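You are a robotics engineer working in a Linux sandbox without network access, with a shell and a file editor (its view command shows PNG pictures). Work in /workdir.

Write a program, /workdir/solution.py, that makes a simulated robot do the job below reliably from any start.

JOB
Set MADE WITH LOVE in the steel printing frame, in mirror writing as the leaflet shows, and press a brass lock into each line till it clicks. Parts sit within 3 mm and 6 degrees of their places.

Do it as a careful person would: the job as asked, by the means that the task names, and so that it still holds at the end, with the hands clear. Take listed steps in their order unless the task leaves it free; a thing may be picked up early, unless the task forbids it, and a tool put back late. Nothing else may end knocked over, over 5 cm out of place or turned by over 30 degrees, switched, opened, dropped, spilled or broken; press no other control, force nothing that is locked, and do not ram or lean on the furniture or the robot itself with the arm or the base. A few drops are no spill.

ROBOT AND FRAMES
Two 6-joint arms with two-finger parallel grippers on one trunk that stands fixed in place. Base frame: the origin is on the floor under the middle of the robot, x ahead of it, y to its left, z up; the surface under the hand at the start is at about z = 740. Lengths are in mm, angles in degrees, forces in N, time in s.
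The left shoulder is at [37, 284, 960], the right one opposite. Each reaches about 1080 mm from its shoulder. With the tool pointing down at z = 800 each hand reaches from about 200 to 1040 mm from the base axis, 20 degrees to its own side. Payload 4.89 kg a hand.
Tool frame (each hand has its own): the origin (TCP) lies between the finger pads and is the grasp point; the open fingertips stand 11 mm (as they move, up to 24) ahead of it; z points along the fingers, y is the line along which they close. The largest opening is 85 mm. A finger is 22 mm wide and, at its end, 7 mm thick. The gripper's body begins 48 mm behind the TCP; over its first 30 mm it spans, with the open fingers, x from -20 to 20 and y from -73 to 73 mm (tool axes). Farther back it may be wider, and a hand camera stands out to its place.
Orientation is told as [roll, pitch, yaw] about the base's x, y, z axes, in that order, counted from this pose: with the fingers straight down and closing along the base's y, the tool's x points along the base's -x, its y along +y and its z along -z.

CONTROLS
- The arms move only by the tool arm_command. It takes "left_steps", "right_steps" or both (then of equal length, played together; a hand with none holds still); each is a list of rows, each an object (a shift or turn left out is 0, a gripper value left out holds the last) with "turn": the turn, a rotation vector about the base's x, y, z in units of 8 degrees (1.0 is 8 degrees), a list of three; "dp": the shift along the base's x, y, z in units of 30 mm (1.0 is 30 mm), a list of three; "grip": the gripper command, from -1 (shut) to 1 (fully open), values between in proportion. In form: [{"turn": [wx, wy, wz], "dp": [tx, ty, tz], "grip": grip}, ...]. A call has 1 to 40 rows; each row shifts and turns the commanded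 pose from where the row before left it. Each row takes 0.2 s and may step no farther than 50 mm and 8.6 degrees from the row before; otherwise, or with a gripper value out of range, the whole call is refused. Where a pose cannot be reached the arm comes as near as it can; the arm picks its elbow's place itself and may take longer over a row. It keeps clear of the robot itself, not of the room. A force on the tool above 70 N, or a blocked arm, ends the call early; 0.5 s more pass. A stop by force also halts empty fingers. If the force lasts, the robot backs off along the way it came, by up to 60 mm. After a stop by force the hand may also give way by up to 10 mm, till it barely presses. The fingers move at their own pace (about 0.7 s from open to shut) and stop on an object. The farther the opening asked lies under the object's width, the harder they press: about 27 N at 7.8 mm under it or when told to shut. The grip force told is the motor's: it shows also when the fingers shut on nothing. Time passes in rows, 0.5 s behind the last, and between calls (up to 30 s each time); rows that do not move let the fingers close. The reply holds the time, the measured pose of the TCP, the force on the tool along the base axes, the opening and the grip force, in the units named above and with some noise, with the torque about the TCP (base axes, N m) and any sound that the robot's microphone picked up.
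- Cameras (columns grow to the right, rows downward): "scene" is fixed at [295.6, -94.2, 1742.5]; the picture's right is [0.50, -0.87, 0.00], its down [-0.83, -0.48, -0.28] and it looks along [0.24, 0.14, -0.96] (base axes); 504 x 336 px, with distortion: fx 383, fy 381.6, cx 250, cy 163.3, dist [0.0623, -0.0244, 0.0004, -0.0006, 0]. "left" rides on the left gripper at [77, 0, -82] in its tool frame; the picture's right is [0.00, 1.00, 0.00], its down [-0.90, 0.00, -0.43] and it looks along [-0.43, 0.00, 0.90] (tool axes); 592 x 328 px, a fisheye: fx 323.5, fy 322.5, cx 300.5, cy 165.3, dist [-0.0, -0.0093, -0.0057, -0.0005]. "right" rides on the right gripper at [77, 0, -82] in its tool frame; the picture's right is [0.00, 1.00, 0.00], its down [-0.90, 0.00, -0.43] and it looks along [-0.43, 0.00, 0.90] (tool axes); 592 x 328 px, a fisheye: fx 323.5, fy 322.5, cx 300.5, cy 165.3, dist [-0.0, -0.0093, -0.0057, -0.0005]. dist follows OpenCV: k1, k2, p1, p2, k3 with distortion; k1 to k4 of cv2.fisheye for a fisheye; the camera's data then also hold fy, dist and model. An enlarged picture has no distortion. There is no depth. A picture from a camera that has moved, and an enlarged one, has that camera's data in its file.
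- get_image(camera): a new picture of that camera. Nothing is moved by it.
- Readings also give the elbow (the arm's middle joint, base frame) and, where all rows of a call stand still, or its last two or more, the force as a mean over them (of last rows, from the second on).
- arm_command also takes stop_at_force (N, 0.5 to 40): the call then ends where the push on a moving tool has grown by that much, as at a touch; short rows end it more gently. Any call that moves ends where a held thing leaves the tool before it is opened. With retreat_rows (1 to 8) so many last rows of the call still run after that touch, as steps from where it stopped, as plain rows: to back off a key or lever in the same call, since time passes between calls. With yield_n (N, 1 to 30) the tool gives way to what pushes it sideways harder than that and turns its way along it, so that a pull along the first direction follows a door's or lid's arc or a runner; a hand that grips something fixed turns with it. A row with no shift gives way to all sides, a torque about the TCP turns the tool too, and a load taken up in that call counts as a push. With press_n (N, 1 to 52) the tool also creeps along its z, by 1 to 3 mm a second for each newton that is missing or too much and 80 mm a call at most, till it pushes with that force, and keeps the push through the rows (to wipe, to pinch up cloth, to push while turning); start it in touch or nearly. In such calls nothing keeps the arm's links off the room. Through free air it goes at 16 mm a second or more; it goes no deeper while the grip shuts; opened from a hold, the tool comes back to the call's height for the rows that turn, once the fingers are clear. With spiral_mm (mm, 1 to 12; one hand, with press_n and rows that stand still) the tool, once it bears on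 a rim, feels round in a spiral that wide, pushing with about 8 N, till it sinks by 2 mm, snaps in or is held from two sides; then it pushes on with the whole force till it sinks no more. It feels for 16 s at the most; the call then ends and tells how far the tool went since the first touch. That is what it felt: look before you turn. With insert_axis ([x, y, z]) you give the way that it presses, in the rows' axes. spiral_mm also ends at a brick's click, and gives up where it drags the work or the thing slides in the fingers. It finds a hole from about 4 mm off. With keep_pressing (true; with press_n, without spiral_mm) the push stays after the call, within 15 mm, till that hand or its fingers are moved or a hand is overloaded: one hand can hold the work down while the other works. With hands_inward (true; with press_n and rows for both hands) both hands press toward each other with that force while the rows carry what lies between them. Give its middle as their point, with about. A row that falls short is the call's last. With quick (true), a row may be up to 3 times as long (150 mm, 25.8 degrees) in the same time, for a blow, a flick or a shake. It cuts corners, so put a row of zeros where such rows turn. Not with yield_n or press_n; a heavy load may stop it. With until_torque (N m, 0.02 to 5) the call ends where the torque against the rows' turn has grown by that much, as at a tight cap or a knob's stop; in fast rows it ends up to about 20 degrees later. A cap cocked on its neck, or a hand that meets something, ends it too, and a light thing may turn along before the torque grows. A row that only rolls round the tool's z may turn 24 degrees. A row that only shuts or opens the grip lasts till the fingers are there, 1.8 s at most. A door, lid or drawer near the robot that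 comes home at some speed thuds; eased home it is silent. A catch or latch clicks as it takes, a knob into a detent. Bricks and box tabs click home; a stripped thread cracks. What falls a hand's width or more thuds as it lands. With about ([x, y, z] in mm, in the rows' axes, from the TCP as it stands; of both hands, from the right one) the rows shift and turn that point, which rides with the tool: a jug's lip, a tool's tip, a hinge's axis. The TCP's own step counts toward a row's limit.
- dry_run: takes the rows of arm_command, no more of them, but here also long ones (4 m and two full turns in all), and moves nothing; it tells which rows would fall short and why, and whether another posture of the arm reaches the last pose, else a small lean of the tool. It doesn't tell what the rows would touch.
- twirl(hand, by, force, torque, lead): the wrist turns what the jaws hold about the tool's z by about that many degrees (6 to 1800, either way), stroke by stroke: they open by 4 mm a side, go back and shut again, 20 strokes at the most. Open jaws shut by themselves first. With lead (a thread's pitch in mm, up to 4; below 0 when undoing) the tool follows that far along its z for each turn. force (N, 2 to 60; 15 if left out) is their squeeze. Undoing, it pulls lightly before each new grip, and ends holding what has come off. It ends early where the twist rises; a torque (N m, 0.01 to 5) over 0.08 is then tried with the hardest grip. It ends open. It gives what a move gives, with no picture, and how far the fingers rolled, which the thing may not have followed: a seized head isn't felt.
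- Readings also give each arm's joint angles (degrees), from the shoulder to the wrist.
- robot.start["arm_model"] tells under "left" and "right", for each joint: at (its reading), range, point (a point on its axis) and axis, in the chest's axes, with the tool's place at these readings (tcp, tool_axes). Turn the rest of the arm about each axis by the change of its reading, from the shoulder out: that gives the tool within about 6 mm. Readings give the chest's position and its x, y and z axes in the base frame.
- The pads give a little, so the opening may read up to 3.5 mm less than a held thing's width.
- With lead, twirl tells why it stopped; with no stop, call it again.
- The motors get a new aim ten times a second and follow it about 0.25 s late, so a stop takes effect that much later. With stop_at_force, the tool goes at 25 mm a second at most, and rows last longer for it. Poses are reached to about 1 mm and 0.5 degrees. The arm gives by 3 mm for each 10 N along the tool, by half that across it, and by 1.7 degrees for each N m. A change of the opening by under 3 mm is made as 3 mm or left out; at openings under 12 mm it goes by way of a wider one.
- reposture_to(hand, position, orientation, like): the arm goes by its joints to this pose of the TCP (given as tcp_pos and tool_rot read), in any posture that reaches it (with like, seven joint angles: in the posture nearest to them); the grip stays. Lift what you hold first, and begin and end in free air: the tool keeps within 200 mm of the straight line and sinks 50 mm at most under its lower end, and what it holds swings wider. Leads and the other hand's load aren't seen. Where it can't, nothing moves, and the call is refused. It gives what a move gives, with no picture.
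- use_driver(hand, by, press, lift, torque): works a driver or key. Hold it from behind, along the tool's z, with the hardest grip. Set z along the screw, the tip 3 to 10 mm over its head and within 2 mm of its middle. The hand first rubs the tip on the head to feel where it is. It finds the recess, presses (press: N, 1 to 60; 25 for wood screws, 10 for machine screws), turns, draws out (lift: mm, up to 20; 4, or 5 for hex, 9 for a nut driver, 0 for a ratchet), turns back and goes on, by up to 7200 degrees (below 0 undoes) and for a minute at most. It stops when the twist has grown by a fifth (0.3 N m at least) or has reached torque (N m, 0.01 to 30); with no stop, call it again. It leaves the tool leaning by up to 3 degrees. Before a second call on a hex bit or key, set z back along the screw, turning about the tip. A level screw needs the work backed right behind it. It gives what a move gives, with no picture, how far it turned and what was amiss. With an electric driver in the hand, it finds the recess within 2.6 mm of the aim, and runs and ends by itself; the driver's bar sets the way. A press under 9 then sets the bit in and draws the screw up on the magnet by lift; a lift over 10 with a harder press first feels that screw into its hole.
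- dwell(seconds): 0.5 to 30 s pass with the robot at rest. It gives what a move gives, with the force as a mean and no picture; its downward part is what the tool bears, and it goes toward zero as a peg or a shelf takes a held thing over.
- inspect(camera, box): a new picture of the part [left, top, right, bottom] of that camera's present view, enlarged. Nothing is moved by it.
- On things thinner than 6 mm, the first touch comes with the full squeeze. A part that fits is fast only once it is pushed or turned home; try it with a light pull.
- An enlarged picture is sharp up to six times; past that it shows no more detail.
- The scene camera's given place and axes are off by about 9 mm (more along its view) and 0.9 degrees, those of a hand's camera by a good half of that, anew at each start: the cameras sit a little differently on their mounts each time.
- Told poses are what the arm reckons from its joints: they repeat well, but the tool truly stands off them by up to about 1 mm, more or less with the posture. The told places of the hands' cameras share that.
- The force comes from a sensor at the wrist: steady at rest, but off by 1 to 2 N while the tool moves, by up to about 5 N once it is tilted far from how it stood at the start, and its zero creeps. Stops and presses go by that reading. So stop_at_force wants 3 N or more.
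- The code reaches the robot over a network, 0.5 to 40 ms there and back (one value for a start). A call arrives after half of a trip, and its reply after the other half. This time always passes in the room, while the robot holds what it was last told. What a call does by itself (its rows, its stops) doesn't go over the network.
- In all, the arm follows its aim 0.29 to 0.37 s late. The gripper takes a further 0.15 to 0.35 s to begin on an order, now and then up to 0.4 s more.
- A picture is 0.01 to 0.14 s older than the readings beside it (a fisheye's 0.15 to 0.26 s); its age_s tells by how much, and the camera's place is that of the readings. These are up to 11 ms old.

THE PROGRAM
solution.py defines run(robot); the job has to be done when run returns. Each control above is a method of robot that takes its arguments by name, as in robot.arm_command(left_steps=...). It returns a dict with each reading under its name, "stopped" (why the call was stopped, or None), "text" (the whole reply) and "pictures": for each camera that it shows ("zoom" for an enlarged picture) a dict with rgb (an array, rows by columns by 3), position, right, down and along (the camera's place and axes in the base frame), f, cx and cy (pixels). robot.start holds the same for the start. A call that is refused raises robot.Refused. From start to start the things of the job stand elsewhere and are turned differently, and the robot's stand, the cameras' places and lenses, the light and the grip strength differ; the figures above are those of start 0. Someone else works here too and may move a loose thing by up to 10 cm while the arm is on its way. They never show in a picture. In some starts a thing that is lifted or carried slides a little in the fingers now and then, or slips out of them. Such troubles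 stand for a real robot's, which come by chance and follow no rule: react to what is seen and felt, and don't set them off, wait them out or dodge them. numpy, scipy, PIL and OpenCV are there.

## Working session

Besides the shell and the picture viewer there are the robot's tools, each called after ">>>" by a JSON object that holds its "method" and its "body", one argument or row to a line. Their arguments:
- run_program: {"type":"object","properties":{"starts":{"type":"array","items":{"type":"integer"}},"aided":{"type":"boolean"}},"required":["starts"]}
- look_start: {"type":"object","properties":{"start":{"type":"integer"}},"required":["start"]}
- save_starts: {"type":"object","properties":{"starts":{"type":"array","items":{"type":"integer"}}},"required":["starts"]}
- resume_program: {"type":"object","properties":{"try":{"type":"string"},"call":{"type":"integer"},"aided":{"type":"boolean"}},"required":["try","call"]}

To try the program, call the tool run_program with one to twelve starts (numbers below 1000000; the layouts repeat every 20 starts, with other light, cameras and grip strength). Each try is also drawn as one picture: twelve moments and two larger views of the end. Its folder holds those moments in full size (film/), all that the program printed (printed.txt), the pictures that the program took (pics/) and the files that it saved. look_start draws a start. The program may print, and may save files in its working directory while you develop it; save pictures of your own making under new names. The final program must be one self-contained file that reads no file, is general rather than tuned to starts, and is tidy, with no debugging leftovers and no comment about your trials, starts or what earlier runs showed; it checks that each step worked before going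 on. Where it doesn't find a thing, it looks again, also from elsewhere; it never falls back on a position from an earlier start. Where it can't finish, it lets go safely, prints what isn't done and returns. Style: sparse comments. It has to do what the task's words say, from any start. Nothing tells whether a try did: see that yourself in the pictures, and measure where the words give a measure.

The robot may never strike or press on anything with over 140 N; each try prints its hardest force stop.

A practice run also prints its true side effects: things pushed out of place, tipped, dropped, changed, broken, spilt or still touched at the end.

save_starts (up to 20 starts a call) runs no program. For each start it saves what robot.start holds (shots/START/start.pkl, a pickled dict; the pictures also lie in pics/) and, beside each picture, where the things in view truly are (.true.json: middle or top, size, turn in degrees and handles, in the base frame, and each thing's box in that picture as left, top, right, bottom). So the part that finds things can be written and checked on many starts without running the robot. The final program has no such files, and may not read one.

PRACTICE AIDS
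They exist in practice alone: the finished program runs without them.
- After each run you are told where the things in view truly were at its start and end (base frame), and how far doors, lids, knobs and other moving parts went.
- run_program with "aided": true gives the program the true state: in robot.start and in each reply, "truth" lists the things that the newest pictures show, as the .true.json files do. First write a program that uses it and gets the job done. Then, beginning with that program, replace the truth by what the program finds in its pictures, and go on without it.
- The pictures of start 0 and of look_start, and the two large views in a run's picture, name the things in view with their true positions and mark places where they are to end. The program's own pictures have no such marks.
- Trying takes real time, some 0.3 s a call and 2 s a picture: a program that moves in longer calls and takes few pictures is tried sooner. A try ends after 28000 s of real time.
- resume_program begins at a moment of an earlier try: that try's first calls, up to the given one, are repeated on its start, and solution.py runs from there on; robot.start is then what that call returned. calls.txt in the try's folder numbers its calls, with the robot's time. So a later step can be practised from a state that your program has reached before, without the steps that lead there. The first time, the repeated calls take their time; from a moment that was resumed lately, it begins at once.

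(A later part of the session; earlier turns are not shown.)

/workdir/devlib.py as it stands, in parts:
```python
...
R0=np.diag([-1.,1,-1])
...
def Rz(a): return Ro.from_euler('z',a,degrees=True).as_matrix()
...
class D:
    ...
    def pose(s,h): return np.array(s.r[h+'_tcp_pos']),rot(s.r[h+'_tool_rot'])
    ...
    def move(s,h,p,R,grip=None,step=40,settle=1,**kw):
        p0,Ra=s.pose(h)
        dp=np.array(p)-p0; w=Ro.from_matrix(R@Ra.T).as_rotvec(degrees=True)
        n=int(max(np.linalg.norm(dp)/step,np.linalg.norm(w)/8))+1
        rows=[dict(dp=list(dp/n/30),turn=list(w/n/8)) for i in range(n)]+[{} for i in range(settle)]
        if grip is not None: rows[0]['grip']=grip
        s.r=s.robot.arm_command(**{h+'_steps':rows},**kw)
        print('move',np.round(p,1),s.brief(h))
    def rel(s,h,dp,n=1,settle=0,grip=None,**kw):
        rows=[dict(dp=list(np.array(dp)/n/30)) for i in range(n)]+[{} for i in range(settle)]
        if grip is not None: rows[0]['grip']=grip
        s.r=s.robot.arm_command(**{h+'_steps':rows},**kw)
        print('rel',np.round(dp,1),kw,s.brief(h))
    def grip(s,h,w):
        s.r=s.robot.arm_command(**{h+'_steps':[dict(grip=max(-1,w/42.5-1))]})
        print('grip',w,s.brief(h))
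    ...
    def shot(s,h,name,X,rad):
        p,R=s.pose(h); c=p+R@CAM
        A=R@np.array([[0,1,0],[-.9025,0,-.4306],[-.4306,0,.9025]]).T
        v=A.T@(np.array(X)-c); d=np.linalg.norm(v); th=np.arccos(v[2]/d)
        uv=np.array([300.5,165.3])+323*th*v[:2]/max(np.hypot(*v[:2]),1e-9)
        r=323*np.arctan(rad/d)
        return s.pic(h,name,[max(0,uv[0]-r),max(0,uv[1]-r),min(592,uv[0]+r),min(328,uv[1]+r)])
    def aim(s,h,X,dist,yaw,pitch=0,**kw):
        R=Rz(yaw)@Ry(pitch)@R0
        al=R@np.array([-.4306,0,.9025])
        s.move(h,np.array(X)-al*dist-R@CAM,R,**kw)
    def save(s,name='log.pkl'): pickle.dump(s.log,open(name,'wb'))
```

View /workdir/view/a.png

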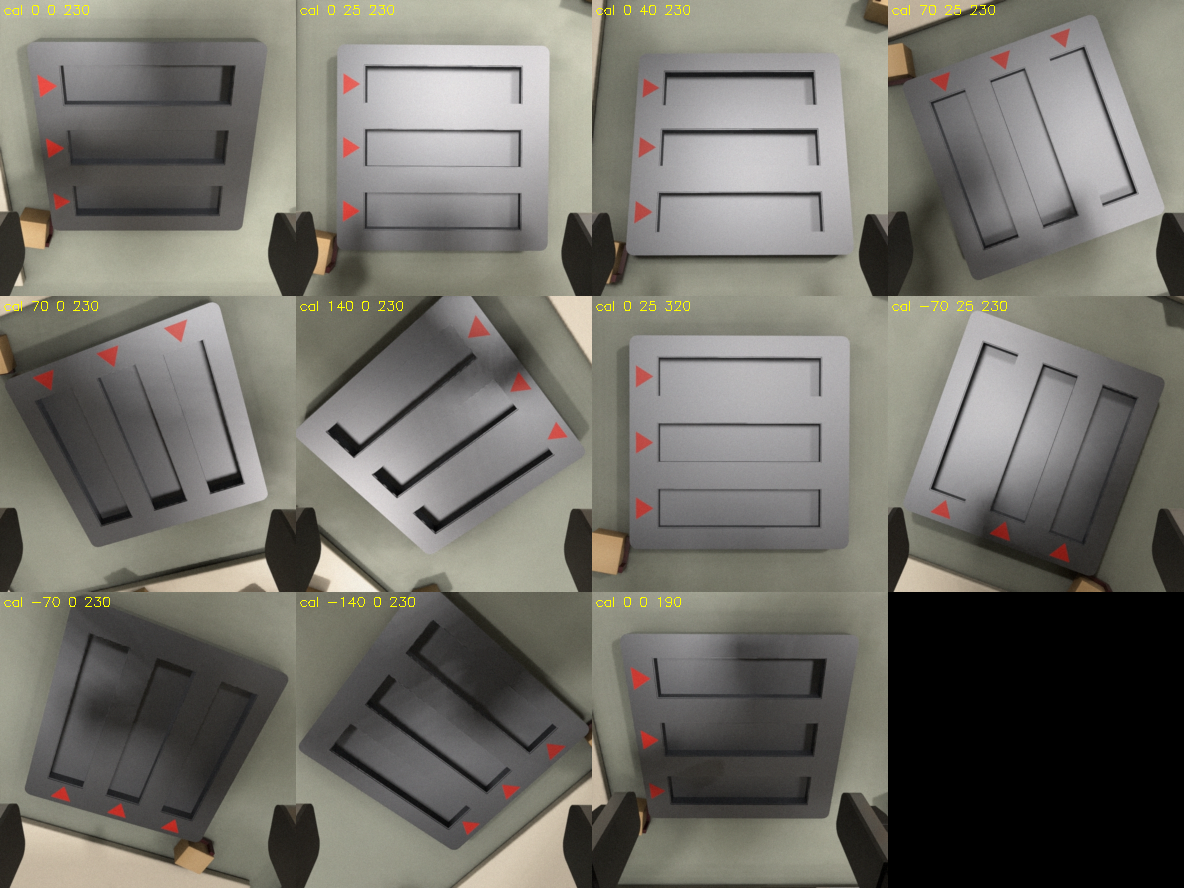

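View /workdir/view/b.png

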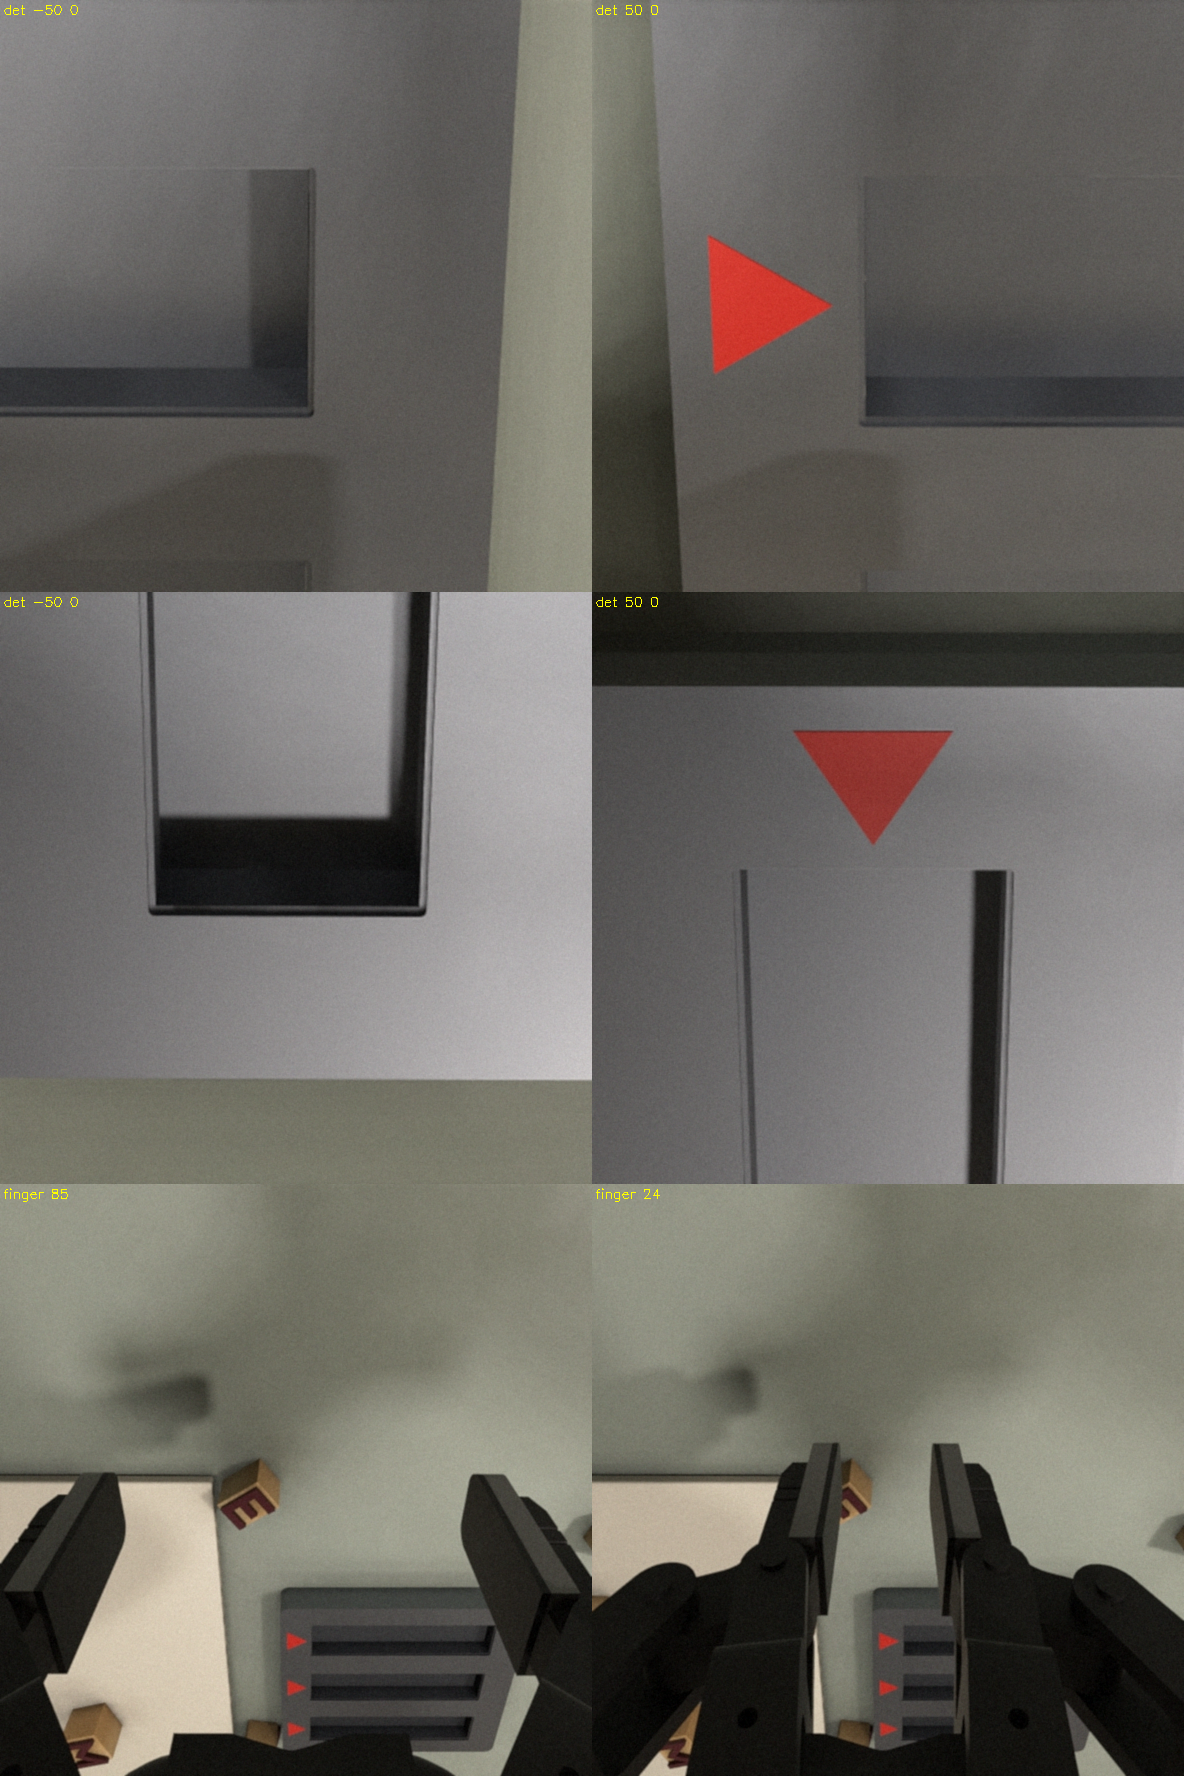

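```bash
cd /workdir; cat > cal0.py <<'E'
import pickle,cv2,numpy as np
from scipy.optimize import least_squares
from scipy.spatial.transform import Rotation as Ro
from scipy.ndimage import map_coordinates
np.set_printoptions(precision=3,suppress=True,linewidth=150)
L=pickle.load(open('runs/004_start4/log.pkl','rb'))
def axes(p):
    A=np.array([p['right'],p['down'],p['along']]).T
    U,_,V=np.linalg.svd(A); return U@V
def tris(p):
    im=p['rgb'].astype(np.float32)
    red=im[...,0]-0.5*(im[...,1]+im[...,2])
    m=((red>0.45*im[...,0])&(im[...,1]<1.35*im[...,2]+8)&(im[...,0]>70)).astype(np.uint8)
    m=cv2.morphologyEx(m,cv2.MORPH_OPEN,np.ones((3,3)))
    out=[]
    for c in cv2.findContours(m,cv2.RETR_EXTERNAL,cv2.CHAIN_APPROX_NONE)[0]:
        if cv2.contourArea(c)<150: continue
        a,t=cv2.minEnclosingTriangle(c.astype(np.float32)); t=t[:,0]
        if cv2.contourArea(c)<0.8*a: continue
        lines=[]
        for i in range(3):
            A,B=t[i],t[(i+1)%3]; e=(B-A)/np.linalg.norm(B-A); n=np.array([e[1],-e[0]])
            if n@(A-t.mean(0))<0:n=-n
            P=A+np.linspace(.2,.8,15)[:,None]*(B-A); s=np.linspace(-4,4,33)
            Q=P[:,None]+s[None,:,None]*n
            v=map_coordinates(red,[Q[...,1],Q[...,0]],order=1)
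            hi=v[:,:4].mean();lo=v[:,-4:].mean()
            off=((v-lo)/(hi-lo)).sum(1)*.25-4.125
            P=P+off[:,None]*n
            mu=P.mean(0);nn=np.linalg.svd(P-mu)[2][1];lines.append([*nn,-nn@mu])
        cs=[np.cross(lines[i],lines[(i+1)%3]) for i in range(3)]
        out.append(np.array([c[:2]/c[2] for c in cs]))
    return out
def cam(p,d):
    A=axes(p); return p['position']+A@d[:3],A@Ro.from_rotvec(d[3:6],degrees=True).as_matrix()
def proj(p,d,X):
    c,A=cam(p,d); v=(X-c)@A
    return v[...,:2]/v[...,2:]*p['f']*(1+(d[6] if len(d)>6 else 0))+[p['cx'],p['cy']]
def model(q):
    x,y,z,yaw,pitch,base,half=q
    P=np.array([[[x0,j*pitch+y0,0] for x0,y0 in((0,0),(base,half),(base,-half))] for j in(-1,0,1)]).reshape(-1,3)
    return P@Ro.from_euler('z',yaw,degrees=True).as_matrix().T+[x,y,z]
res={}
for h in('left','right'):
  for usef in (0,1):
    V=[(p,tris(p)) for p in L if p['hand']==h and p['name'][:3] in('cal',)]
    V=[(p,np.vstack(t)) for p,t in V if len(t)==3]
    q0=np.array([597,63-54,755,-90,42,10,6.])
    obs=[]
    for p,t in V:
        u=proj(p,np.zeros(6),model(q0)); u=u-u.mean(0)+t.mean(0)
        obs.append(t[np.linalg.norm(u[:,None]-t[None],axis=2).argmin(1)])
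    f=lambda x:np.concatenate([((proj(p,x[7:],model(x[:7]))-o)*230/p['f']).ravel() for (p,_),o in zip(V,obs)])
    s=least_squares(f,np.r_[q0,np.zeros(6+usef)])
    print(h,len(V),s.x[:7],s.x[7:],'rms mm',np.sqrt(np.mean(s.fun**2)))
    if not usef: print(s.fun.reshape(len(V),9,2).mean(1).T); res[h]=s.x
  print([ (p['Rt'].T@(p['position']-p['tcp'])) for p,_ in V[:4]])
pickle.dump(res,open('cal4.pkl','wb'))
if __name__=='__main__':
    from mont import mont
    x=res['left'];R=Ro.from_euler('z',x[3],degrees=True).as_matrix()
    ims=[]
    for i in (11,12,13,14):
        p=L[i]; cx=-104 if i in(11,13) else -2
        g=np.stack(np.meshgrid(cx+np.arange(-300,300)/15,-np.arange(-300,300)/15),-1)
        X=np.dstack([g,0*g[...,0]])@R.T+x[:3]
        u=proj(p,x[7:],X).astype(np.float32)
        im=cv2.remap(p['rgb'][...,::-1].copy(),u[...,0],u[...,1],cv2.INTER_CUBIC)
        gr=im.mean(2)
        a=gr[:,420:480].mean(1) if i in(11,13) else gr[:,100:200].mean(1)
        b=gr[180:220].mean(0)
        from scipy.signal import find_peaks
        for nm,v,co in(('y',a,-np.arange(-300,300)/15),('x',b,cx+np.arange(-300,300)/15)):
            dv=np.gradient(v);k=find_peaks(abs(dv),height=.5,prominence=.4)[0]
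            print(i,nm,[(round(co[j],2),round(dv[j],1)) for j in k].__repr__().replace('np.float64',''), (p['position']-x[:3])@R)
E
python3 cal0.py
```

```text
left 11 [597.31   10.165 755.922 -89.908  41.784  11.085   7.085] [ 0.925  0.966 -5.396 -0.072  0.093 -0.197] rms mm 0.24439964865673675
[[ 0.248 -0.266 -0.359  0.384  0.1   -0.179  0.009  0.135 -0.011 -0.032 -0.014]
 [ 0.162 -0.158  0.47  -0.314 -0.175  0.184  0.119 -0.335 -0.035 -0.012  0.11 ]]
left 11 [597.305  10.246 755.904 -89.912  41.721  11.069   7.074] [ 0.94   0.95  -5.417 -0.075  0.089 -0.193  0.002] rms mm 0.2443607694988633
[array([ 76.9  ,   0.842, -81.599]), array([ 76.959,   1.026, -81.554]), array([ 77.076,   1.036, -81.569]), array([ 75.958,   0.277, -82.134])]
right 10 [596.665   9.758 755.514 -89.593  41.713  11.177   7.128] [-2.862  0.861 -9.374  0.539  0.258  0.023] rms mm 0.2486904655692018
[[ 0.201 -0.283  0.62  -0.119 -0.096 -0.3    0.194 -0.095  0.025 -0.169]
 [ 0.024 -0.097  0.21  -0.13   0.006 -0.119 -0.017 -0.067  0.241 -0.057]]
right 10 [596.661   9.544 755.551 -89.598  41.879  11.221   7.156] [-2.89   0.875 -9.419  0.544  0.263  0.027 -0.004] rms mm 0.24853166825204875
[array([ 76.842,   0.591, -81.767]), array([ 76.76 ,   0.938, -81.962]), array([ 77.147,   0.766, -81.728]), array([ 76.175,   0.025, -82.078])]
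11 y [((19.87), (0.7)), ((19.27), (0.7)), ((17.4), (-0.6)), ((13.33), (0.9)), ((12.93), (-9.5)), ((12.4), (5.0)), ((11.8), (-4.7)), ((9.07), (-0.8)), ((8.87), (0.5)), ((8.4), (0.6)), ((8.2), (-0.7)), ((7.6), (3.9)), ((6.8), (0.5)), ((5.93), (0.7)), ((4.27), (0.7)), ((2.93), (0.7)), ((1.67), (0.8)), ((1.2), (0.7)), ((0.67), (0.8)), ((0.33), (0.6)), ((0.0), (0.7)), ((-0.4), (0.5)), ((-1.4), (0.5)), ((-2.07), (0.6)), ((-2.4), (0.7)), ((-4.73), (0.8)), ((-5.87), (0.6)), ((-7.4), (0.6)), ((-8.2), (0.7)), ((-9.33), (0.6)), ((-9.6), (0.6)), ((-10.2), (1.0)), ((-10.4), (-0.9)), ((-10.67), (0.8)), ((-12.4), (2.2)), ((-12.73), (-1.5)), ((-13.6), (0.7)), ((-14.2), (0.5)), ((-14.8), (0.5)), ((-16.8), (0.6)), ((-17.6), (0.7)), ((-17.73), (-0.9)), ((-18.27), (0.8))] [-103.255  -73.944  152.378]
11 x [((-123.47), (-0.9)), ((-123.33), (0.9)), ((-122.53), (0.5)), ((-122.0), (0.7)), ((-121.07), (-0.7)), ((-120.93), (0.5)), ((-120.27), (-0.5)), ((-119.6), (-0.6)), ((-118.87), (0.9)), ((-118.6), (-0.9)), ((-118.33), (0.7)), ((-117.53), (0.6)), ((-116.0), (-0.9)), ((-115.6), (0.7)), ((-114.13), (0.6)), ((-113.93), (-1.0)), ((-113.13), (-0.7)), ((-112.2), (0.6)), ((-111.8), (0.7)), ((-111.0), (0.7)), ((-110.67), (0.8)), ((-109.33), (0.6)), ((-108.93), (-1.3)), ((-108.8), (0.8)), ((-108.07), (0.8)), ((-107.87), (-0.9)), ((-107.0), (-7.6)), ((-106.67), (4.3)), ((-106.4), (-14.2)), ((-105.53), (-0.5)), ((-104.8), (0.6)), ((-104.6), (-0.5)), ((-104.47), (0.6)), ((-104.13), (0.6)), ((-102.93), (0.7)), ((-102.2), (0.7)), ((-101.93), (-0.7)), ((-101.8), (0.6)), ((-101.07), (2.6)), ((-100.8), (1.9)), ((-99.33), (0.6)), ((-98.0), (-0.8)), ((-97.87), (0.6)), ((-97.6), (0.8)), ((-96.93), (-0.9)), ((-96.4), (0.8)), ((-95.27), (-0.6)), ((-95.0), (0.7)), ((-93.47), (0.5)), ((-93.13), (0.7)), ((-92.67), (0.6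)), ((-92.13), (0.7)), ((-90.4), (-0.6)), ((-90.2), (0.7)), ((-89.53), (0.6)), ((-86.33), (1.0)), ((-85.2), (-0.6)), ((-85.0), (1.3)), ((-84.33), (-0.7))] [-103.255  -73.944  152.378]
12 y [((18.87), (-0.9)), ((13.53), (-8.2)), ((13.0), (2.3)), ((12.4), (-2.3)), ((10.4), (-0.6)), ((8.2), (1.7)), ((6.4), (-0.6)), ((6.07), (-0.5)), ((3.93), (0.7)), ((0.67), (0.6)), ((-0.13), (0.6)), ((-2.2), (0.7)), ((-5.07), (-0.6)), ((-5.2), (0.6)), ((-11.93), (1.1)), ((-12.2), (-0.6))] [ -4.655 -74.303 151.978]
12 x [((-21.8), (-0.7)), ((-20.6), (-0.6)), ((-19.73), (-0.6)), ((-19.07), (-0.5)), ((-18.07), (-0.7)), ((-17.8), (-0.6)), ((-16.93), (-0.9)), ((-16.53), (0.7)), ((-16.4), (-0.7)), ((-15.6), (0.8)), ((-15.33), (-0.8)), ((-14.87), (-0.6)), ((-14.13), (-0.6)), ((-13.6), (-0.6)), ((-13.0), (-0.7)), ((-12.87), (0.9)), ((-10.8), (0.9)), ((-9.47), (-0.8)), ((-8.73), (-0.7)), ((-8.13), (1.1)), ((-8.0), (-1.2)), ((-7.87), (0.8)), ((-7.67), (-0.9)), ((-7.53), (0.6)), ((-6.27), (-0.6)), ((-5.67), (-0.5)), ((-5.07), (-0.7)), ((-4.67), (-0.9)), ((-3.33), (-1.1)), ((-3.0), (6.8)), ((-2.4), (1.5)), ((-1.93), (-0.8)), ((-1.73), (0.7)), ((-1.6), (-0.6)), ((-1.33), (-0.6)), ((-1.2), (0.7)), ((-0.6), (-0.6)), ((-0.13), (0.8)), ((1.07), (0.9)), ((1.27), (-0.6)), ((1.53), (-0.6)), ((2.07), (-0.6)), ((2.4), (0.5)), ((3.47), (0.6)), ((4.13), (0.7)), ((4.93), (0.6)), ((5.07), (-0.7)), ((5.6), (-0.5)), ((6.47), (-0.6)), ((7.13), (0.9)), ((7.67), (-0.7)), ((7.87), (0.9)), ((8.2), (0.6)), ((8.53), (0.5)), ((8.8), (0.9)), ((9.67), (0.5)), ((10.27), (0.5)), ((11.07), (-2.8)), ((11.47), (-1.5)), ((11.8), (0.8)), ((12.87), (0.6)), ((13.13), (0.7)), ((13.27), (-1.2)), ((13.47), (0.7)), ((14.0), (0.6)), ((15.07), (-10.2)), ((15.53), (1.1)), ((16.0), (0.6)), ((16.47), (1.0)), ((17.27), (0.8))] [ -4.655 -74.303 151.978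]
13 y [((19.47), (1.1)), ((18.4), (0.7)), ((17.33), (0.6)), ((16.87), (0.8)), ((16.67), (-0.6)), ((15.53), (0.6)), ((14.73), (0.9)), ((14.07), (0.6)), ((13.6), (0.7)), ((12.93), (1.3)), ((12.6), (-8.0)), ((12.4), (7.8)), ((11.87), (-15.5)), ((11.33), (16.1)), ((10.73), (0.7)), ((9.67), (0.7)), ((8.73), (0.6)), ((7.53), (0.7)), ((7.0), (0.6)), ((4.2), (0.5)), ((2.4), (0.7)), ((1.87), (0.5)), ((0.8), (0.5)), ((0.4), (0.7)), ((-0.87), (-0.5)), ((-1.07), (0.7)), ((-1.4), (-0.6)), ((-1.87), (1.0)), ((-2.0), (-0.6)), ((-3.13), (0.7)), ((-4.33), (1.0)), ((-4.47), (-0.6)), ((-5.4), (0.6)), ((-6.07), (0.6)), ((-7.2), (0.6)), ((-7.67), (0.5)), ((-8.67), (0.5)), ((-9.27), (-10.5)), ((-10.27), (-3.6)), ((-11.8), (4.9)), ((-12.07), (-2.0)), ((-12.33), (33.0)), ((-12.87), (-12.3)), ((-13.07), (21.4)), ((-13.33), (-1.4)), ((-13.73), (0.9)), ((-14.47), (0.6)), ((-15.13), (0.7)), ((-16.07), (0.8)), ((-16.4), (0.6)), ((-16.87), (0.6)), ((-19.13), (0.5))] [-29.834   0.638 152.578]
13 x [((-123.67), (-0.7)), ((-123.13), (-0.6)), ((-122.4), (0.8)), ((-121.8), (-0.6)), ((-119.67), (-0.7)), ((-118.67), (0.8)), ((-118.4), (-0.8)), ((-118.13), (0.9)), ((-116.8), (-0.6)), ((-115.07), (0.7)), ((-114.8), (-0.6)), ((-114.33), (0.6)), ((-113.8), (-0.6)), ((-111.07), (0.9)), ((-110.87), (-0.7)), ((-108.27), (0.6)), ((-107.73), (0.8)), ((-107.07), (-24.6)), ((-106.4), (6.5)), ((-106.07), (-8.0)), ((-105.47), (-0.6)), ((-104.8), (0.6)), ((-104.07), (0.6)), ((-102.93), (-0.5)), ((-102.33), (-2.1)), ((-101.73), (0.8)), ((-100.6), (-0.5)), ((-99.93), (0.7)), ((-98.4), (1.0)), ((-98.07), (0.9)), ((-97.27), (8.6)), ((-97.07), (8.4)), ((-94.2), (0.6)), ((-93.6), (0.7)), ((-92.8), (0.8)), ((-91.67), (0.6)), ((-90.8), (0.5)), ((-89.8), (0.6)), ((-88.93), (-0.7)), ((-88.73), (1.3)), ((-88.6), (-0.6)), ((-88.4),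 (0.8)), ((-87.33), (0.7)), ((-86.73), (0.6)), ((-85.93), (0.8)), ((-85.73), (-0.9)), ((-85.47), (0.9)), ((-85.0), (0.7))] [-29.834   0.638 152.578]
14 y [((18.73), (0.7)), ((17.87), (0.7)), ((12.87), (-5.0)), ((12.67), (5.0)), ((12.13), (-10.8)), ((11.53), (12.5)), ((9.13), (0.5)), ((6.93), (0.5)), ((4.87), (0.5)), ((4.2), (0.6)), ((2.27), (0.6)), ((-1.33), (0.6)), ((-1.87), (0.8)), ((-3.8), (0.5)), ((-9.27), (-13.0)), ((-11.6), (6.4)), ((-12.13), (23.5)), ((-12.53), (-8.7)), ((-12.87), (15.2)), ((-13.93), (-0.5)), ((-14.2), (0.5)), ((-14.67), (0.8)), ((-15.0), (0.6)), ((-17.33), (0.5))] [ 70.163  -0.923 152.878]
14 x [((-21.87), (0.5)), ((-20.2), (0.6)), ((-18.13), (-0.7)), ((-17.73), (-0.9)), ((-16.93), (0.8)), ((-15.8), (-0.5)), ((-14.73), (-0.5)), ((-14.4), (-0.7)), ((-13.73), (0.7)), ((-12.27), (-0.6)), ((-12.07), (0.5)), ((-11.47), (0.7)), ((-11.27), (-0.8)), ((-11.07), (0.6)), ((-10.67), (-0.6)), ((-8.73), (0.6)), ((-7.8), (0.8)), ((-7.67), (-0.9)), ((-5.67), (0.5)), ((-2.73), (1.1)), ((-2.47), (-2.2)), ((-2.27), (1.0)), ((-2.0), (-0.7)), ((-1.73), (0.7)), ((-1.47), (-0.8)), ((0.93), (-0.7)), ((1.13), (0.6)), ((2.67), (-0.6)), ((3.27), (-0.5)), ((4.2), (-0.5)), ((5.47), (-0.7)), ((5.73), (0.6)), ((6.13), (-0.8)), ((6.47), (0.7)), ((8.13), (0.6)), ((8.47), (-0.6)), ((9.13), (-0.6)), ((9.4), (-1.0)), ((10.6), (-4.1)), ((10.87), (7.1)), ((11.27), (0.6)), ((12.67), (0.7)), ((12.87), (-0.8)), ((13.6), (0.6)), ((14.07), (-0.7)), ((14.93), (-16.1)), ((15.2), (1.5)), ((15.4), (-0.8)), ((15.53), (0.6)), ((16.13), (-0.8)), ((16.67), (-1.0)), ((16.87), (0.7))] [ 70.163  -0.923 152.878]
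```

```bash
cd /workdir; cat > t1.py <<'E'
import pickle,numpy as np
from scipy.spatial.transform import Rotation as Ro
np.set_printoptions(precision=2,suppress=True,linewidth=150)
L=pickle.load(open('runs/004_start4/log.pkl','rb'))
def axes(p):
    A=np.array([p['right'],p['down'],p['along']]).T
    U,_,V=np.linalg.svd(A); return U@V
A0=np.array([[0,1,0],[-.9025,0,-.4306],[-.4306,0,.9025]]).T
for p in L:
    if p['name'][:3]=='fin' and p['name']!='finger 24': continue
    e=p['position']-p['tcp']-p['Rt']@[76.7,0,-81.8]
    print(p['hand'][0],p['name'].ljust(16),e,p['Rt'].T@e,Ro.from_matrix(axes(p)@(p['Rt']@A0).T).as_rotvec(degrees=True),p['age_s'])
for s in range(6):
    d=pickle.load(open(f'shots/{s}/start.pkl','rb'))
    print(s,*[d['pictures'][h]['position']-d[h+'_tcp_pos'] for h in('left','right')],d['pictures']['left']['right'],d['left_tool_rot'])
E
python3 t1.py; grep -n "joints allow" -m2 runs/003_start0/printed.txt; cat runs/004_start4/pics/004_zoom.json
```

```text
l cal 0 0 230      [-0.2   0.84 -0.2 ] [0.2  0.84 0.2 ] [-0.01  0.01 -0.09] 0.204
l cal 0 25 230     [-0.34  1.02 -0.11] [0.26 1.03 0.25] [ 0.05  0.01 -0.03] 0.222
l cal 0 40 230     [-0.44  1.04  0.06] [0.38 1.04 0.23] [ 0.06  0.03 -0.11] 0.207
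l cal 70 25 230    [ 0.02  0.86 -0.01] [-0.74  0.28 -0.33] [ 0.07 -0.01 -0.06] 0.214
l cal 70 0 230     [-0.07  0.93 -0.4 ] [-0.85  0.39  0.4 ] [ 0.06  0.05 -0.09] 0.211
l cal 140 0 230    [ 0.34  0.81 -0.3 ] [-0.26 -0.84  0.3 ] [ 0.05  0.03 -0.1 ] 0.218
l cal 0 25 320     [-0.27  1.16  0.11] [0.29 1.16 0.02] [ 0.02  0.03 -0.06] 0.222
l cal -70 25 230   [-0.11  1.6   0.05] [1.42 0.44 0.6 ] [ 0.06  0.01 -0.11] 0.228
l cal -70 0 230    [0.3  1.22 0.  ] [1.05 0.7  0.  ] [ 0.03  0.06 -0.05] 0.213
l cal -140 0 230   [ 0.36  1.22 -0.2 ] [ 1.06 -0.7   0.2 ] [ 0.01  0.04 -0.07] 0.209
l cal 0 0 190      [-0.3   1.13 -0.1 ] [0.3  1.13 0.1 ] [ 0.08  0.03 -0.09] 0.213
l det -50 0        [-0.1  0.9 -0.2] [0.1 0.9 0.2] [ 0.06  0.01 -0.03] 0.222
l det 50 0         [-0.    1.24 -0.2 ] [0.   1.24 0.2 ] [ 0.01  0.03 -0.03] 0.23
l det -50 0        [ 0.21  0.86 -0.03] [-0.86 -0.21  0.03] [ 0.07 -0.01 -0.07] 0.235
l det 50 0         [0.04 1.1  0.2 ] [-1.1  -0.04 -0.2 ] [ 0.01 -0.01 -0.06] 0.233
l finger 24        [ 0.06  1.31 -0.23] [-0.06  1.31  0.24] [-0.01  0.06 -0.1 ] 0.219
r cal 0 0 230      [-0.14  0.59 -0.03] [0.14 0.59 0.03] [ 0.05  0.05 -0.11] 0.182
r cal 0 25 230     [0.02 0.94 0.17] [ 0.06  0.94 -0.16] [ 0.01  0.1  -0.1 ] 0.166
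r cal 0 40 230     [-0.39  0.77  0.22] [0.45 0.77 0.07] [ 0.01  0.03 -0.  ] 0.175
r cal 70 25 230    [0.18 0.57 0.03] [-0.53  0.02 -0.28] [ 0.03  0.06 -0.12] 0.171
r cal 70 0 230     [0.26 0.36 0.1 ] [-0.43 -0.13 -0.1 ] [-0.03  0.02 -0.03] 0.189
r cal 140 0 230    [ 0.42  0.93 -0.23] [-0.28 -0.98  0.24] [-0.02  0.03 -0.06] 0.172
r cal 0 25 320     [-0.07  1.29 -0.39] [-0.1   1.29  0.39] [ 0.03  0.05 -0.05] 0.186
r cal -70 25 230   [ 0.15  0.79 -0.11] [0.58 0.42 0.39] [ 0.06  0.04 -0.07] 0.169
r cal -70 0 230    [ 0.07  0.67 -0.1 ] [0.61 0.29 0.1 ] [ 0.08 -0.   -0.05] 0.167
r cal -140 0 230   [ 0.15  0.8  -0.07] [ 0.63 -0.52  0.06] [ 0.05  0.03 -0.05] 0.173
r cal 0 0 190      [ 0.16  0.56 -0.33] [-0.16  0.56  0.33] [ 0.03  0.08 -0.06] 0.177
r finger 24        [ 0.06  0.92 -0.23] [-0.06  0.92  0.23] [ 0.03  0.07 -0.03] 0.178
0 [-76.1   0.8  81.7] [-76.5   0.4  81.6] [-0.  1.  0.] [0.0, 0.0, 0.1]
1 [-75.8  -0.5  81.8] [-76.4  -0.6  81.4] [-0.  1. -0.] [0.0, 0.0, 0.0]
2 [-76.7   1.   81.5] [-76.6   0.8  81.4] [-0.  1. -0.] [0.0, 0.0, 0.0]
3 [-77.7   0.6  81.9] [-77.5   0.6  81.3] [-0.  1.  0.] [-0.1, 0.0, 0.1]
4 [-77.2   1.2  81.5] [-76.4   0.9  81.8] [0. 1. 0.] [0.0, 0.0, 0.0]
5 [-76.4   1.4  81.4] [-76.7   0.9  81.5] [-0.  1. -0.] [0.0, 0.0, 0.1]
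19:right joints allow a turn about the tool's z of: [180.0, -160.0]
21:chest axes: [[1.0, -0.0001, 0.0], [0.0001, 1.0, 0.0], [0.0, 0.0, 1.0]] dict_keys(['stopped', 'text', 'clock', 'left_tcp_pos', 'left_tool_rot', 'left_force', 'left_torque', 'left_width', 'left_grip_force', 'left_joint angles', 'left_elbow', 'right_tcp_pos', 'right_tool_rot', 'right_force', 'right_torque', 'right_width', 'right_grip_force', 'right_joint angles', 'right_elbow', "right joints allow a turn about the tool's z of", 'chest position', 'chest axes', 'truth', 'pictures']) dict_keys([])cat: runs/004_start4/pics/004_zoom.json: No such file or directory
```

```bash
cd /workdir; cat > t2.py <<'E'
exec(open('cal0.py').read().split('res={}')[0])
A0=np.array([[0,1,0],[-.9025,0,-.4306],[-.4306,0,.9025]]).T
for h in('left','right'):
  V0=[(p,tris(p)) for p in L if p['hand']==h and p['name'][:3] in('cal',)]
  V0=[(p,np.vstack(t)) for p,t in V0 if len(t)==3]
  for mode in('cam','tcp','tcppos'):
    V=[]
    for p,t in V0:
        p=dict(p)
        if mode!='cam': p['position']=p['tcp']+p['Rt']@[76.7,0,-81.8]
        if mode=='tcp': p['right'],p['down'],p['along']=(p['Rt']@A0).T
        V.append((p,t))
    q0=np.array([597,63-54,755,-90,42,10,6.])
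    obs=[]
    for p,t in V:
        u=proj(p,np.zeros(6),model(q0)); u=u-u.mean(0)+t.mean(0)
        obs.append(t[np.linalg.norm(u[:,None]-t[None],axis=2).argmin(1)])
    f=lambda x:np.concatenate([((proj(p,x[7:],model(x[:7]))-o)*230/p['f']).ravel() for (p,_),o in zip(V,obs)])
    s=least_squares(f,np.r_[q0,np.zeros(6)])
    print(h,mode,len(V),s.x[:7],s.x[7:],'rms mm',np.sqrt(np.mean(s.fun**2)))
    r=s.fun.reshape(len(V),9,2);print(r.mean(1).T.round(2),(r-r.mean(1)[:,None]).std())
E
python3 t2.py
```

```text
left cam 11 [597.31   10.165 755.922 -89.908  41.784  11.085   7.085] [ 0.925  0.966 -5.396 -0.072  0.093 -0.197] rms mm 0.24439964865673675
[[ 0.25 -0.27 -0.36  0.38  0.1  -0.18  0.01  0.13 -0.01 -0.03 -0.01]
 [ 0.16 -0.16  0.47 -0.31 -0.17  0.18  0.12 -0.33 -0.03 -0.01  0.11]] 0.11048985079368347
left tcp 11 [597.813   9.175 755.671 -89.414  41.573  11.032   7.049] [ 0.629  0.004 -3.876 -0.201  0.151 -0.641] rms mm 0.23013362049933014
[[-0.28 -0.24 -0.25  0.28  0.23 -0.2   0.01  0.23  0.11  0.08  0.04]
 [ 0.12 -0.07  0.37 -0.01 -0.13  0.12 -0.02 -0.5   0.08  0.08 -0.02]] 0.10999424279805141
left tcppos 11 [597.384   9.212 755.618 -89.735  41.707  11.065   7.071] [ 0.839  0.062 -4.616 -0.18   0.12  -0.388] rms mm 0.2416567671831907
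[[ 0.02 -0.31 -0.41  0.36  0.23 -0.16  0.03  0.09  0.18 -0.01  0.  ]
 [ 0.1  -0.16  0.45 -0.11 -0.1   0.11  0.05 -0.46  0.13 -0.05  0.06]] 0.10896269511240084
right cam 10 [596.665   9.758 755.514 -89.593  41.713  11.177   7.128] [-2.862  0.861 -9.374  0.539  0.258  0.023] rms mm 0.2486904655692018
[[ 0.2  -0.28  0.62 -0.12 -0.1  -0.3   0.19 -0.1   0.02 -0.17]
 [ 0.02 -0.1   0.21 -0.13  0.01 -0.12 -0.02 -0.07  0.24 -0.06]] 0.13999773805758825
right tcp 10 [597.097   8.903 755.403 -89.162  41.667  11.157   7.12 ] [-4.451  0.364 -8.971  0.491  0.606 -0.32 ] rms mm 0.23349830271848707
[[-0.04 -0.21  0.53 -0.05 -0.25 -0.18  0.36 -0.04 -0.03 -0.1 ]
 [-0.12 -0.16  0.12 -0.07 -0.04 -0.15  0.14 -0.02  0.32 -0.04]] 0.12533792601333107
right tcppos 10 [596.706   8.928 755.137 -89.373  41.729  11.175   7.131] [-4.099  0.268 -9.098  0.459  0.525 -0.176] rms mm 0.23865229493706042
[[ 0.03 -0.14  0.6  -0.16 -0.25 -0.16  0.3  -0.18  0.03 -0.07]
 [-0.16  0.03 -0.01 -0.11 -0.04 -0.18  0.22  0.    0.27 -0.05]] 0.1254217765894789
```

```bash
cd /workdir
cat > exp.py <<'E'
def run(robot):
    d=D(robot)
    T=robot.start['truth']
    tip={'left':np.array([597.38,9.21,755]),'right':np.array([596.7,8.93,755])}
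    fy=-89.7
    Rf=Rz(fy)
    park={'left':[450,450,950],'right':[450,-400,950]}
    def th(n,k=0): return [t for t in T if t['name']==n][k]
    x=-3.0
    for n,k,w in(('letter m block',0,26),('letter a block',0,22),('letter d block',0,20),('letter e block',0,18),('brass lock',1,16)):
        t=th(n,k); c=np.array(t['centre'],float); h='left' if c[1]>60 else 'right'
        print('=====',n)
        bot=t['foot_top_z'][0]
        d.aim(h,c,170,0,25); d.shot(h,n+' top',c+[0,0,8],24)
        d.aim(h,c,170,0,-5); d.shot(h,n+' obl',c,24)
        yaw=t['yaw']; flip=0
        if abs(yaw)>150 : flip=180; yaw=(yaw+360)%360-180
        off=max(0,(22-w)/2+1)
        g=c-Rz(t['yaw'])@[off,0,0]; g[2]=bot+11+23.8
        R=Rz(yaw)@R0
        d.move(h,g+[0,0,30],R,grip=40/42.5-1)
        d.shot(h,n+' pre',c,40)
        d.move(h,g,R,step=10)
        if w==26:
            for i in range(3): d.move(h,g,R)
        d.grip(h,0)
        d.move(h,g+[0,0,70],R)
        P=tip[h]+Rf@[x-w/2-off-(2 if w>16 else .6),41.8,0]; P[2]=746+11+23.8
        R=Rz(fy+flip)@R0
        d.move(h,P+[0,0,70],R)
        d.move(h,P+[0,0,26],R)
        d.shot(h,n+' hover',P-[0,0,8],50)
        d.move(h,P+[0,0,12],R)
        d.move(h,P+[0,0,12],R)
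        d.shot(h,n+' low',P-[0,0,20],30)
        d.rel(h,[0,0,-14],10,stop_at_force=5)
        d.rel(h,[0,0,0],2)
        if w>16:
            d.rel(h,[0,0,.8],1)
            d.rel(h,Rf@[4,0,0],8,stop_at_force=3)
            d.rel(h,[0,0,0],2)
        else:
            d.shot(h,n+' touch',P-[0,0,20],30)
            for f in (8,12,16,22,30):
                d.rel(h,[0,0,0],5,press_n=f)
            d.shot(h,n+' pressed',P-[0,0,20],30)
        d.grip(h,31)
        d.rel(h,[0,0,60],3)
        d.shot(h,n+' after',P-[0,0,20],60)
        x-=w
        d.move(h,[*d.pose(h)[0][:2],900],R0,grip=1)
        d.move(h,park[h],R0)
    d.save()
E
cat devlib.py exp.py > solution.py; sed -i 's/{r\[.stopped.\]} "+str/"+str/' devlib.py solution.py
```

```text
(no output)
```

>>> {"method": "run_program", "body": {
  "starts": [4],
  "aided": true
}}

```text
start 4: the program ran to its end; ended at 180 s after 132 calls; force stops 0; side effects: none; picture: runs/005_start4/film.png
truly, at the start (base frame, mm): steel printing frame middle [597.0, 63.0, 747.0], turned -90.0 degrees; letter m block middle [639.0, -128.0, 760.0], turned 17.0 degrees; letter a block middle [653.0, 206.0, 760.0], turned -168.0 degrees; letter d block middle [556.0, 245.0, 760.0], turned -67.0 degrees; letter e block middle [614.0, 329.0, 760.0], turned -82.0 degrees; letter w block middle [506.0, 373.0, 760.0], turned 105.0 degrees; letter i block middle [533.0, -167.0, 760.0], turned 178.0 degrees; letter t block middle [485.0, 172.0, 752.0], turned 162.0 degrees; letter h block middle [686.0, 288.0, 760.0], turned -45.0 degrees; letter l block middle [669.0, -21.0, 748.0], turned -8.0 degrees; letter o block middle [694.0, 381.0, 760.0], turned -124.0 degrees; letter v block middle [479.0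, -249.0, 760.0], turned -172.0 degrees; letter e block middle [454.0, -21.0, 752.0], turned -145.0 degrees; brass lock middle [431.0, 304.0, 752.0], turned 69.0 degrees; brass lock middle [634.0, -173.0, 757.0], turned 87.0 degrees; brass lock middle [610.0, -219.0, 757.0], turned 165.0 degrees
truly, at the end (base frame, mm): steel printing frame middle [597.0, 63.0, 747.0], turned -90.0 degrees; letter m block middle [639.0, 25.0, 758.0], turned -90.0 degrees; letter a block middle [639.0, 49.0, 758.0], turned -90.0 degrees; letter d block middle [639.0, 70.0, 758.0], turned -90.0 degrees; letter e block middle [639.0, 89.0, 758.0], turned -90.0 degrees; letter w block middle [506.0, 373.0, 760.0], turned 105.0 degrees; letter i block middle [533.0, -167.0, 760.0], turned 178.0 degrees; letter t block middle [485.0, 172.0, 752.0], turned 162.0 degrees; letter h block middle [686.0, 288.0, 760.0], turned -45.0 degrees; letter l block middle [669.0, -21.0, 748.0], turned -8.0 degrees; letter o block middle [694.0, 381.0, 760.0], turned -124.0 degrees; letter v block middle [479.0, -249.0, 760.0], turned -172.0 degrees; letter e block middle [454.0, -21.0, 752.0], turned -145.0 degrees; brass lock middle [431.0, 304.0, 752.0], turned 69.0 degrees; brass lock middle [639.0, 107.0, 756.0], turned -90.0 degrees; brass lock middle [610.0, -219.0, 757.0], turned 165.0 degrees
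 -0.2, 86.8] F[0.1, 0.1, -0.2] T[-0.01, 0.0, 0.01] w40.5 g0.0 []
move [ 633.8 -177.   782.8] t145.8 [633.8, -176.5, 782.8] [-0.2, 0.2, 87.2] F[0.0, -0.1, 0.3] T[0.02, 0.0, 0.03] w40.5 g0.2 []
grip 0 t147.1 [633.8, -176.4, 782.9] [-0.2, 0.2, 87.2] F[0.1, 0.1, 0.4] T[-0.01, -0.01, 0.02] w24.0 g24.2 []
move [ 633.8 -177.   852.8] t148.3 [634.0, -177.0, 852.9] [0.1, -0.2, 87.2] F[-0.1, 0.2, -0.4] T[-0.01, -0.02, 0.0] w24.0 g24.0 []
move [638.  110.7 850.8] t153.8 [638.2, 110.7, 850.6] [0.0, 0.1, -90.0] F[-0.3, -0.2, -0.7] T[0.03, -0.06, 0.01] w24.0 g23.4 []
move [638.  110.7 806.8] t155.0 [638.4, 110.7, 806.4] [0.0, 0.0, -89.5] F[-0.5, -0.5, -1.0] T[0.08, -0.07, 0.01] w24.0 g24.1 []
move [638.  110.7 792.8] t156.1 [637.5, 110.2, 793.2] [0.0, 0.0, -89.5] F[0.2, 0.2, 0.3] T[-0.02, 0.04, 0.03] w24.0 g23.9 []
move [638.  110.7 792.8] t157.2 [638.2, 111.0, 792.6] [0.0, 0.0, -90.0] F[-0.4, 0.3, -0.6] T[-0.03, -0.06, 0.01] w24.0 g24.1 []
rel [  0   0 -14] {'stop_at_force': 5} t160.1 [638.2, 110.9, 781.8] [0.0, 0.0, -90.0] F[0.0, -0.3, 0.7] T[0.05, -0.01, 0.03] w24.0 g24.0 ["stopped in row 10 (right hand): the force on the tool changed by as much as was asked; the commanded pose now lies on the row's line, as far along as the tool got"]
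rel [0 0 0] {} t161.1 [638.2, 110.9, 781.8] [0.0, 0.0, -90.0] F[-0.2, -0.7, 0.7] T[0.11, -0.03, 0.03] w24.0 g23.6 []
rel [0 0 0] {'press_n': 8} t162.8 [638.3, 110.9, 781.7] [0.0, 0.0, -90.0] F[-2.0, -2.0, 8.2] T[0.01, 0.03, 0.05] w24.0 g24.1 []
rel [0 0 0] {'press_n': 12} t164.5 [638.3, 111.0, 781.6] [0.0, 0.0, -89.9] F[-2.3, -2.3, 10.3] T[-0.01, 0.08, 0.06] w24.0 g23.8 []
rel [0 0 0] {'press_n': 16} t166.1 [638.3, 111.0, 781.5] [0.0, 0.0, -89.9] F[-3.3, -2.7, 14.7] T[-0.08, 0.12, 0.07] w24.0 g23.6 []
rel [0 0 0] {'press_n': 22} t167.8 [638.2, 110.7, 780.2] [0.1, 0.0, -90.0] F[-5.7, -4.4, 21.9] T[-0.1, 0.1, 0.03] w24.0 g24.2 ['heard: snap']
rel [0 0 0] {'press_n': 30} t169.5 [638.3, 111.0, 778.1] [0.0, 0.0, -89.9] F[-7.4, -5.9, 29.4] T[-0.17, 0.2, 0.08] w24.0 g24.5 []
grip 31 t171.6 [638.2, 111.0, 778.1] [-0.1, 0.0, -89.9] F[-0.6, -0.2, -0.3] T[0.04, -0.09, 0.03] w31.3 g0.1 []
rel [ 0  0 60] {} t172.9 [638.2, 111.0, 822.9] [0.0, 0.0, -89.9] F[-0.3, 0.0, -0.3] T[-0.01, -0.03, 0.02] w31.3 g0.1 []
move [638.2 111.  900. ] t176.2 [638.5, 110.9, 900.0] [-0.1, 0.0, -0.1] F[0.3, 0.0, -0.4] T[0.0, 0.04, 0.02] w85.3 g0.1 []
move [ 450 -400  950] t179.8 [448.8, -399.7, 949.9] [0.1, 0.0, -0.2] F[-0.1, -0.4, 0.1] T[0.06, -0.03, 0.0] w85.3 g0.0 []
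```

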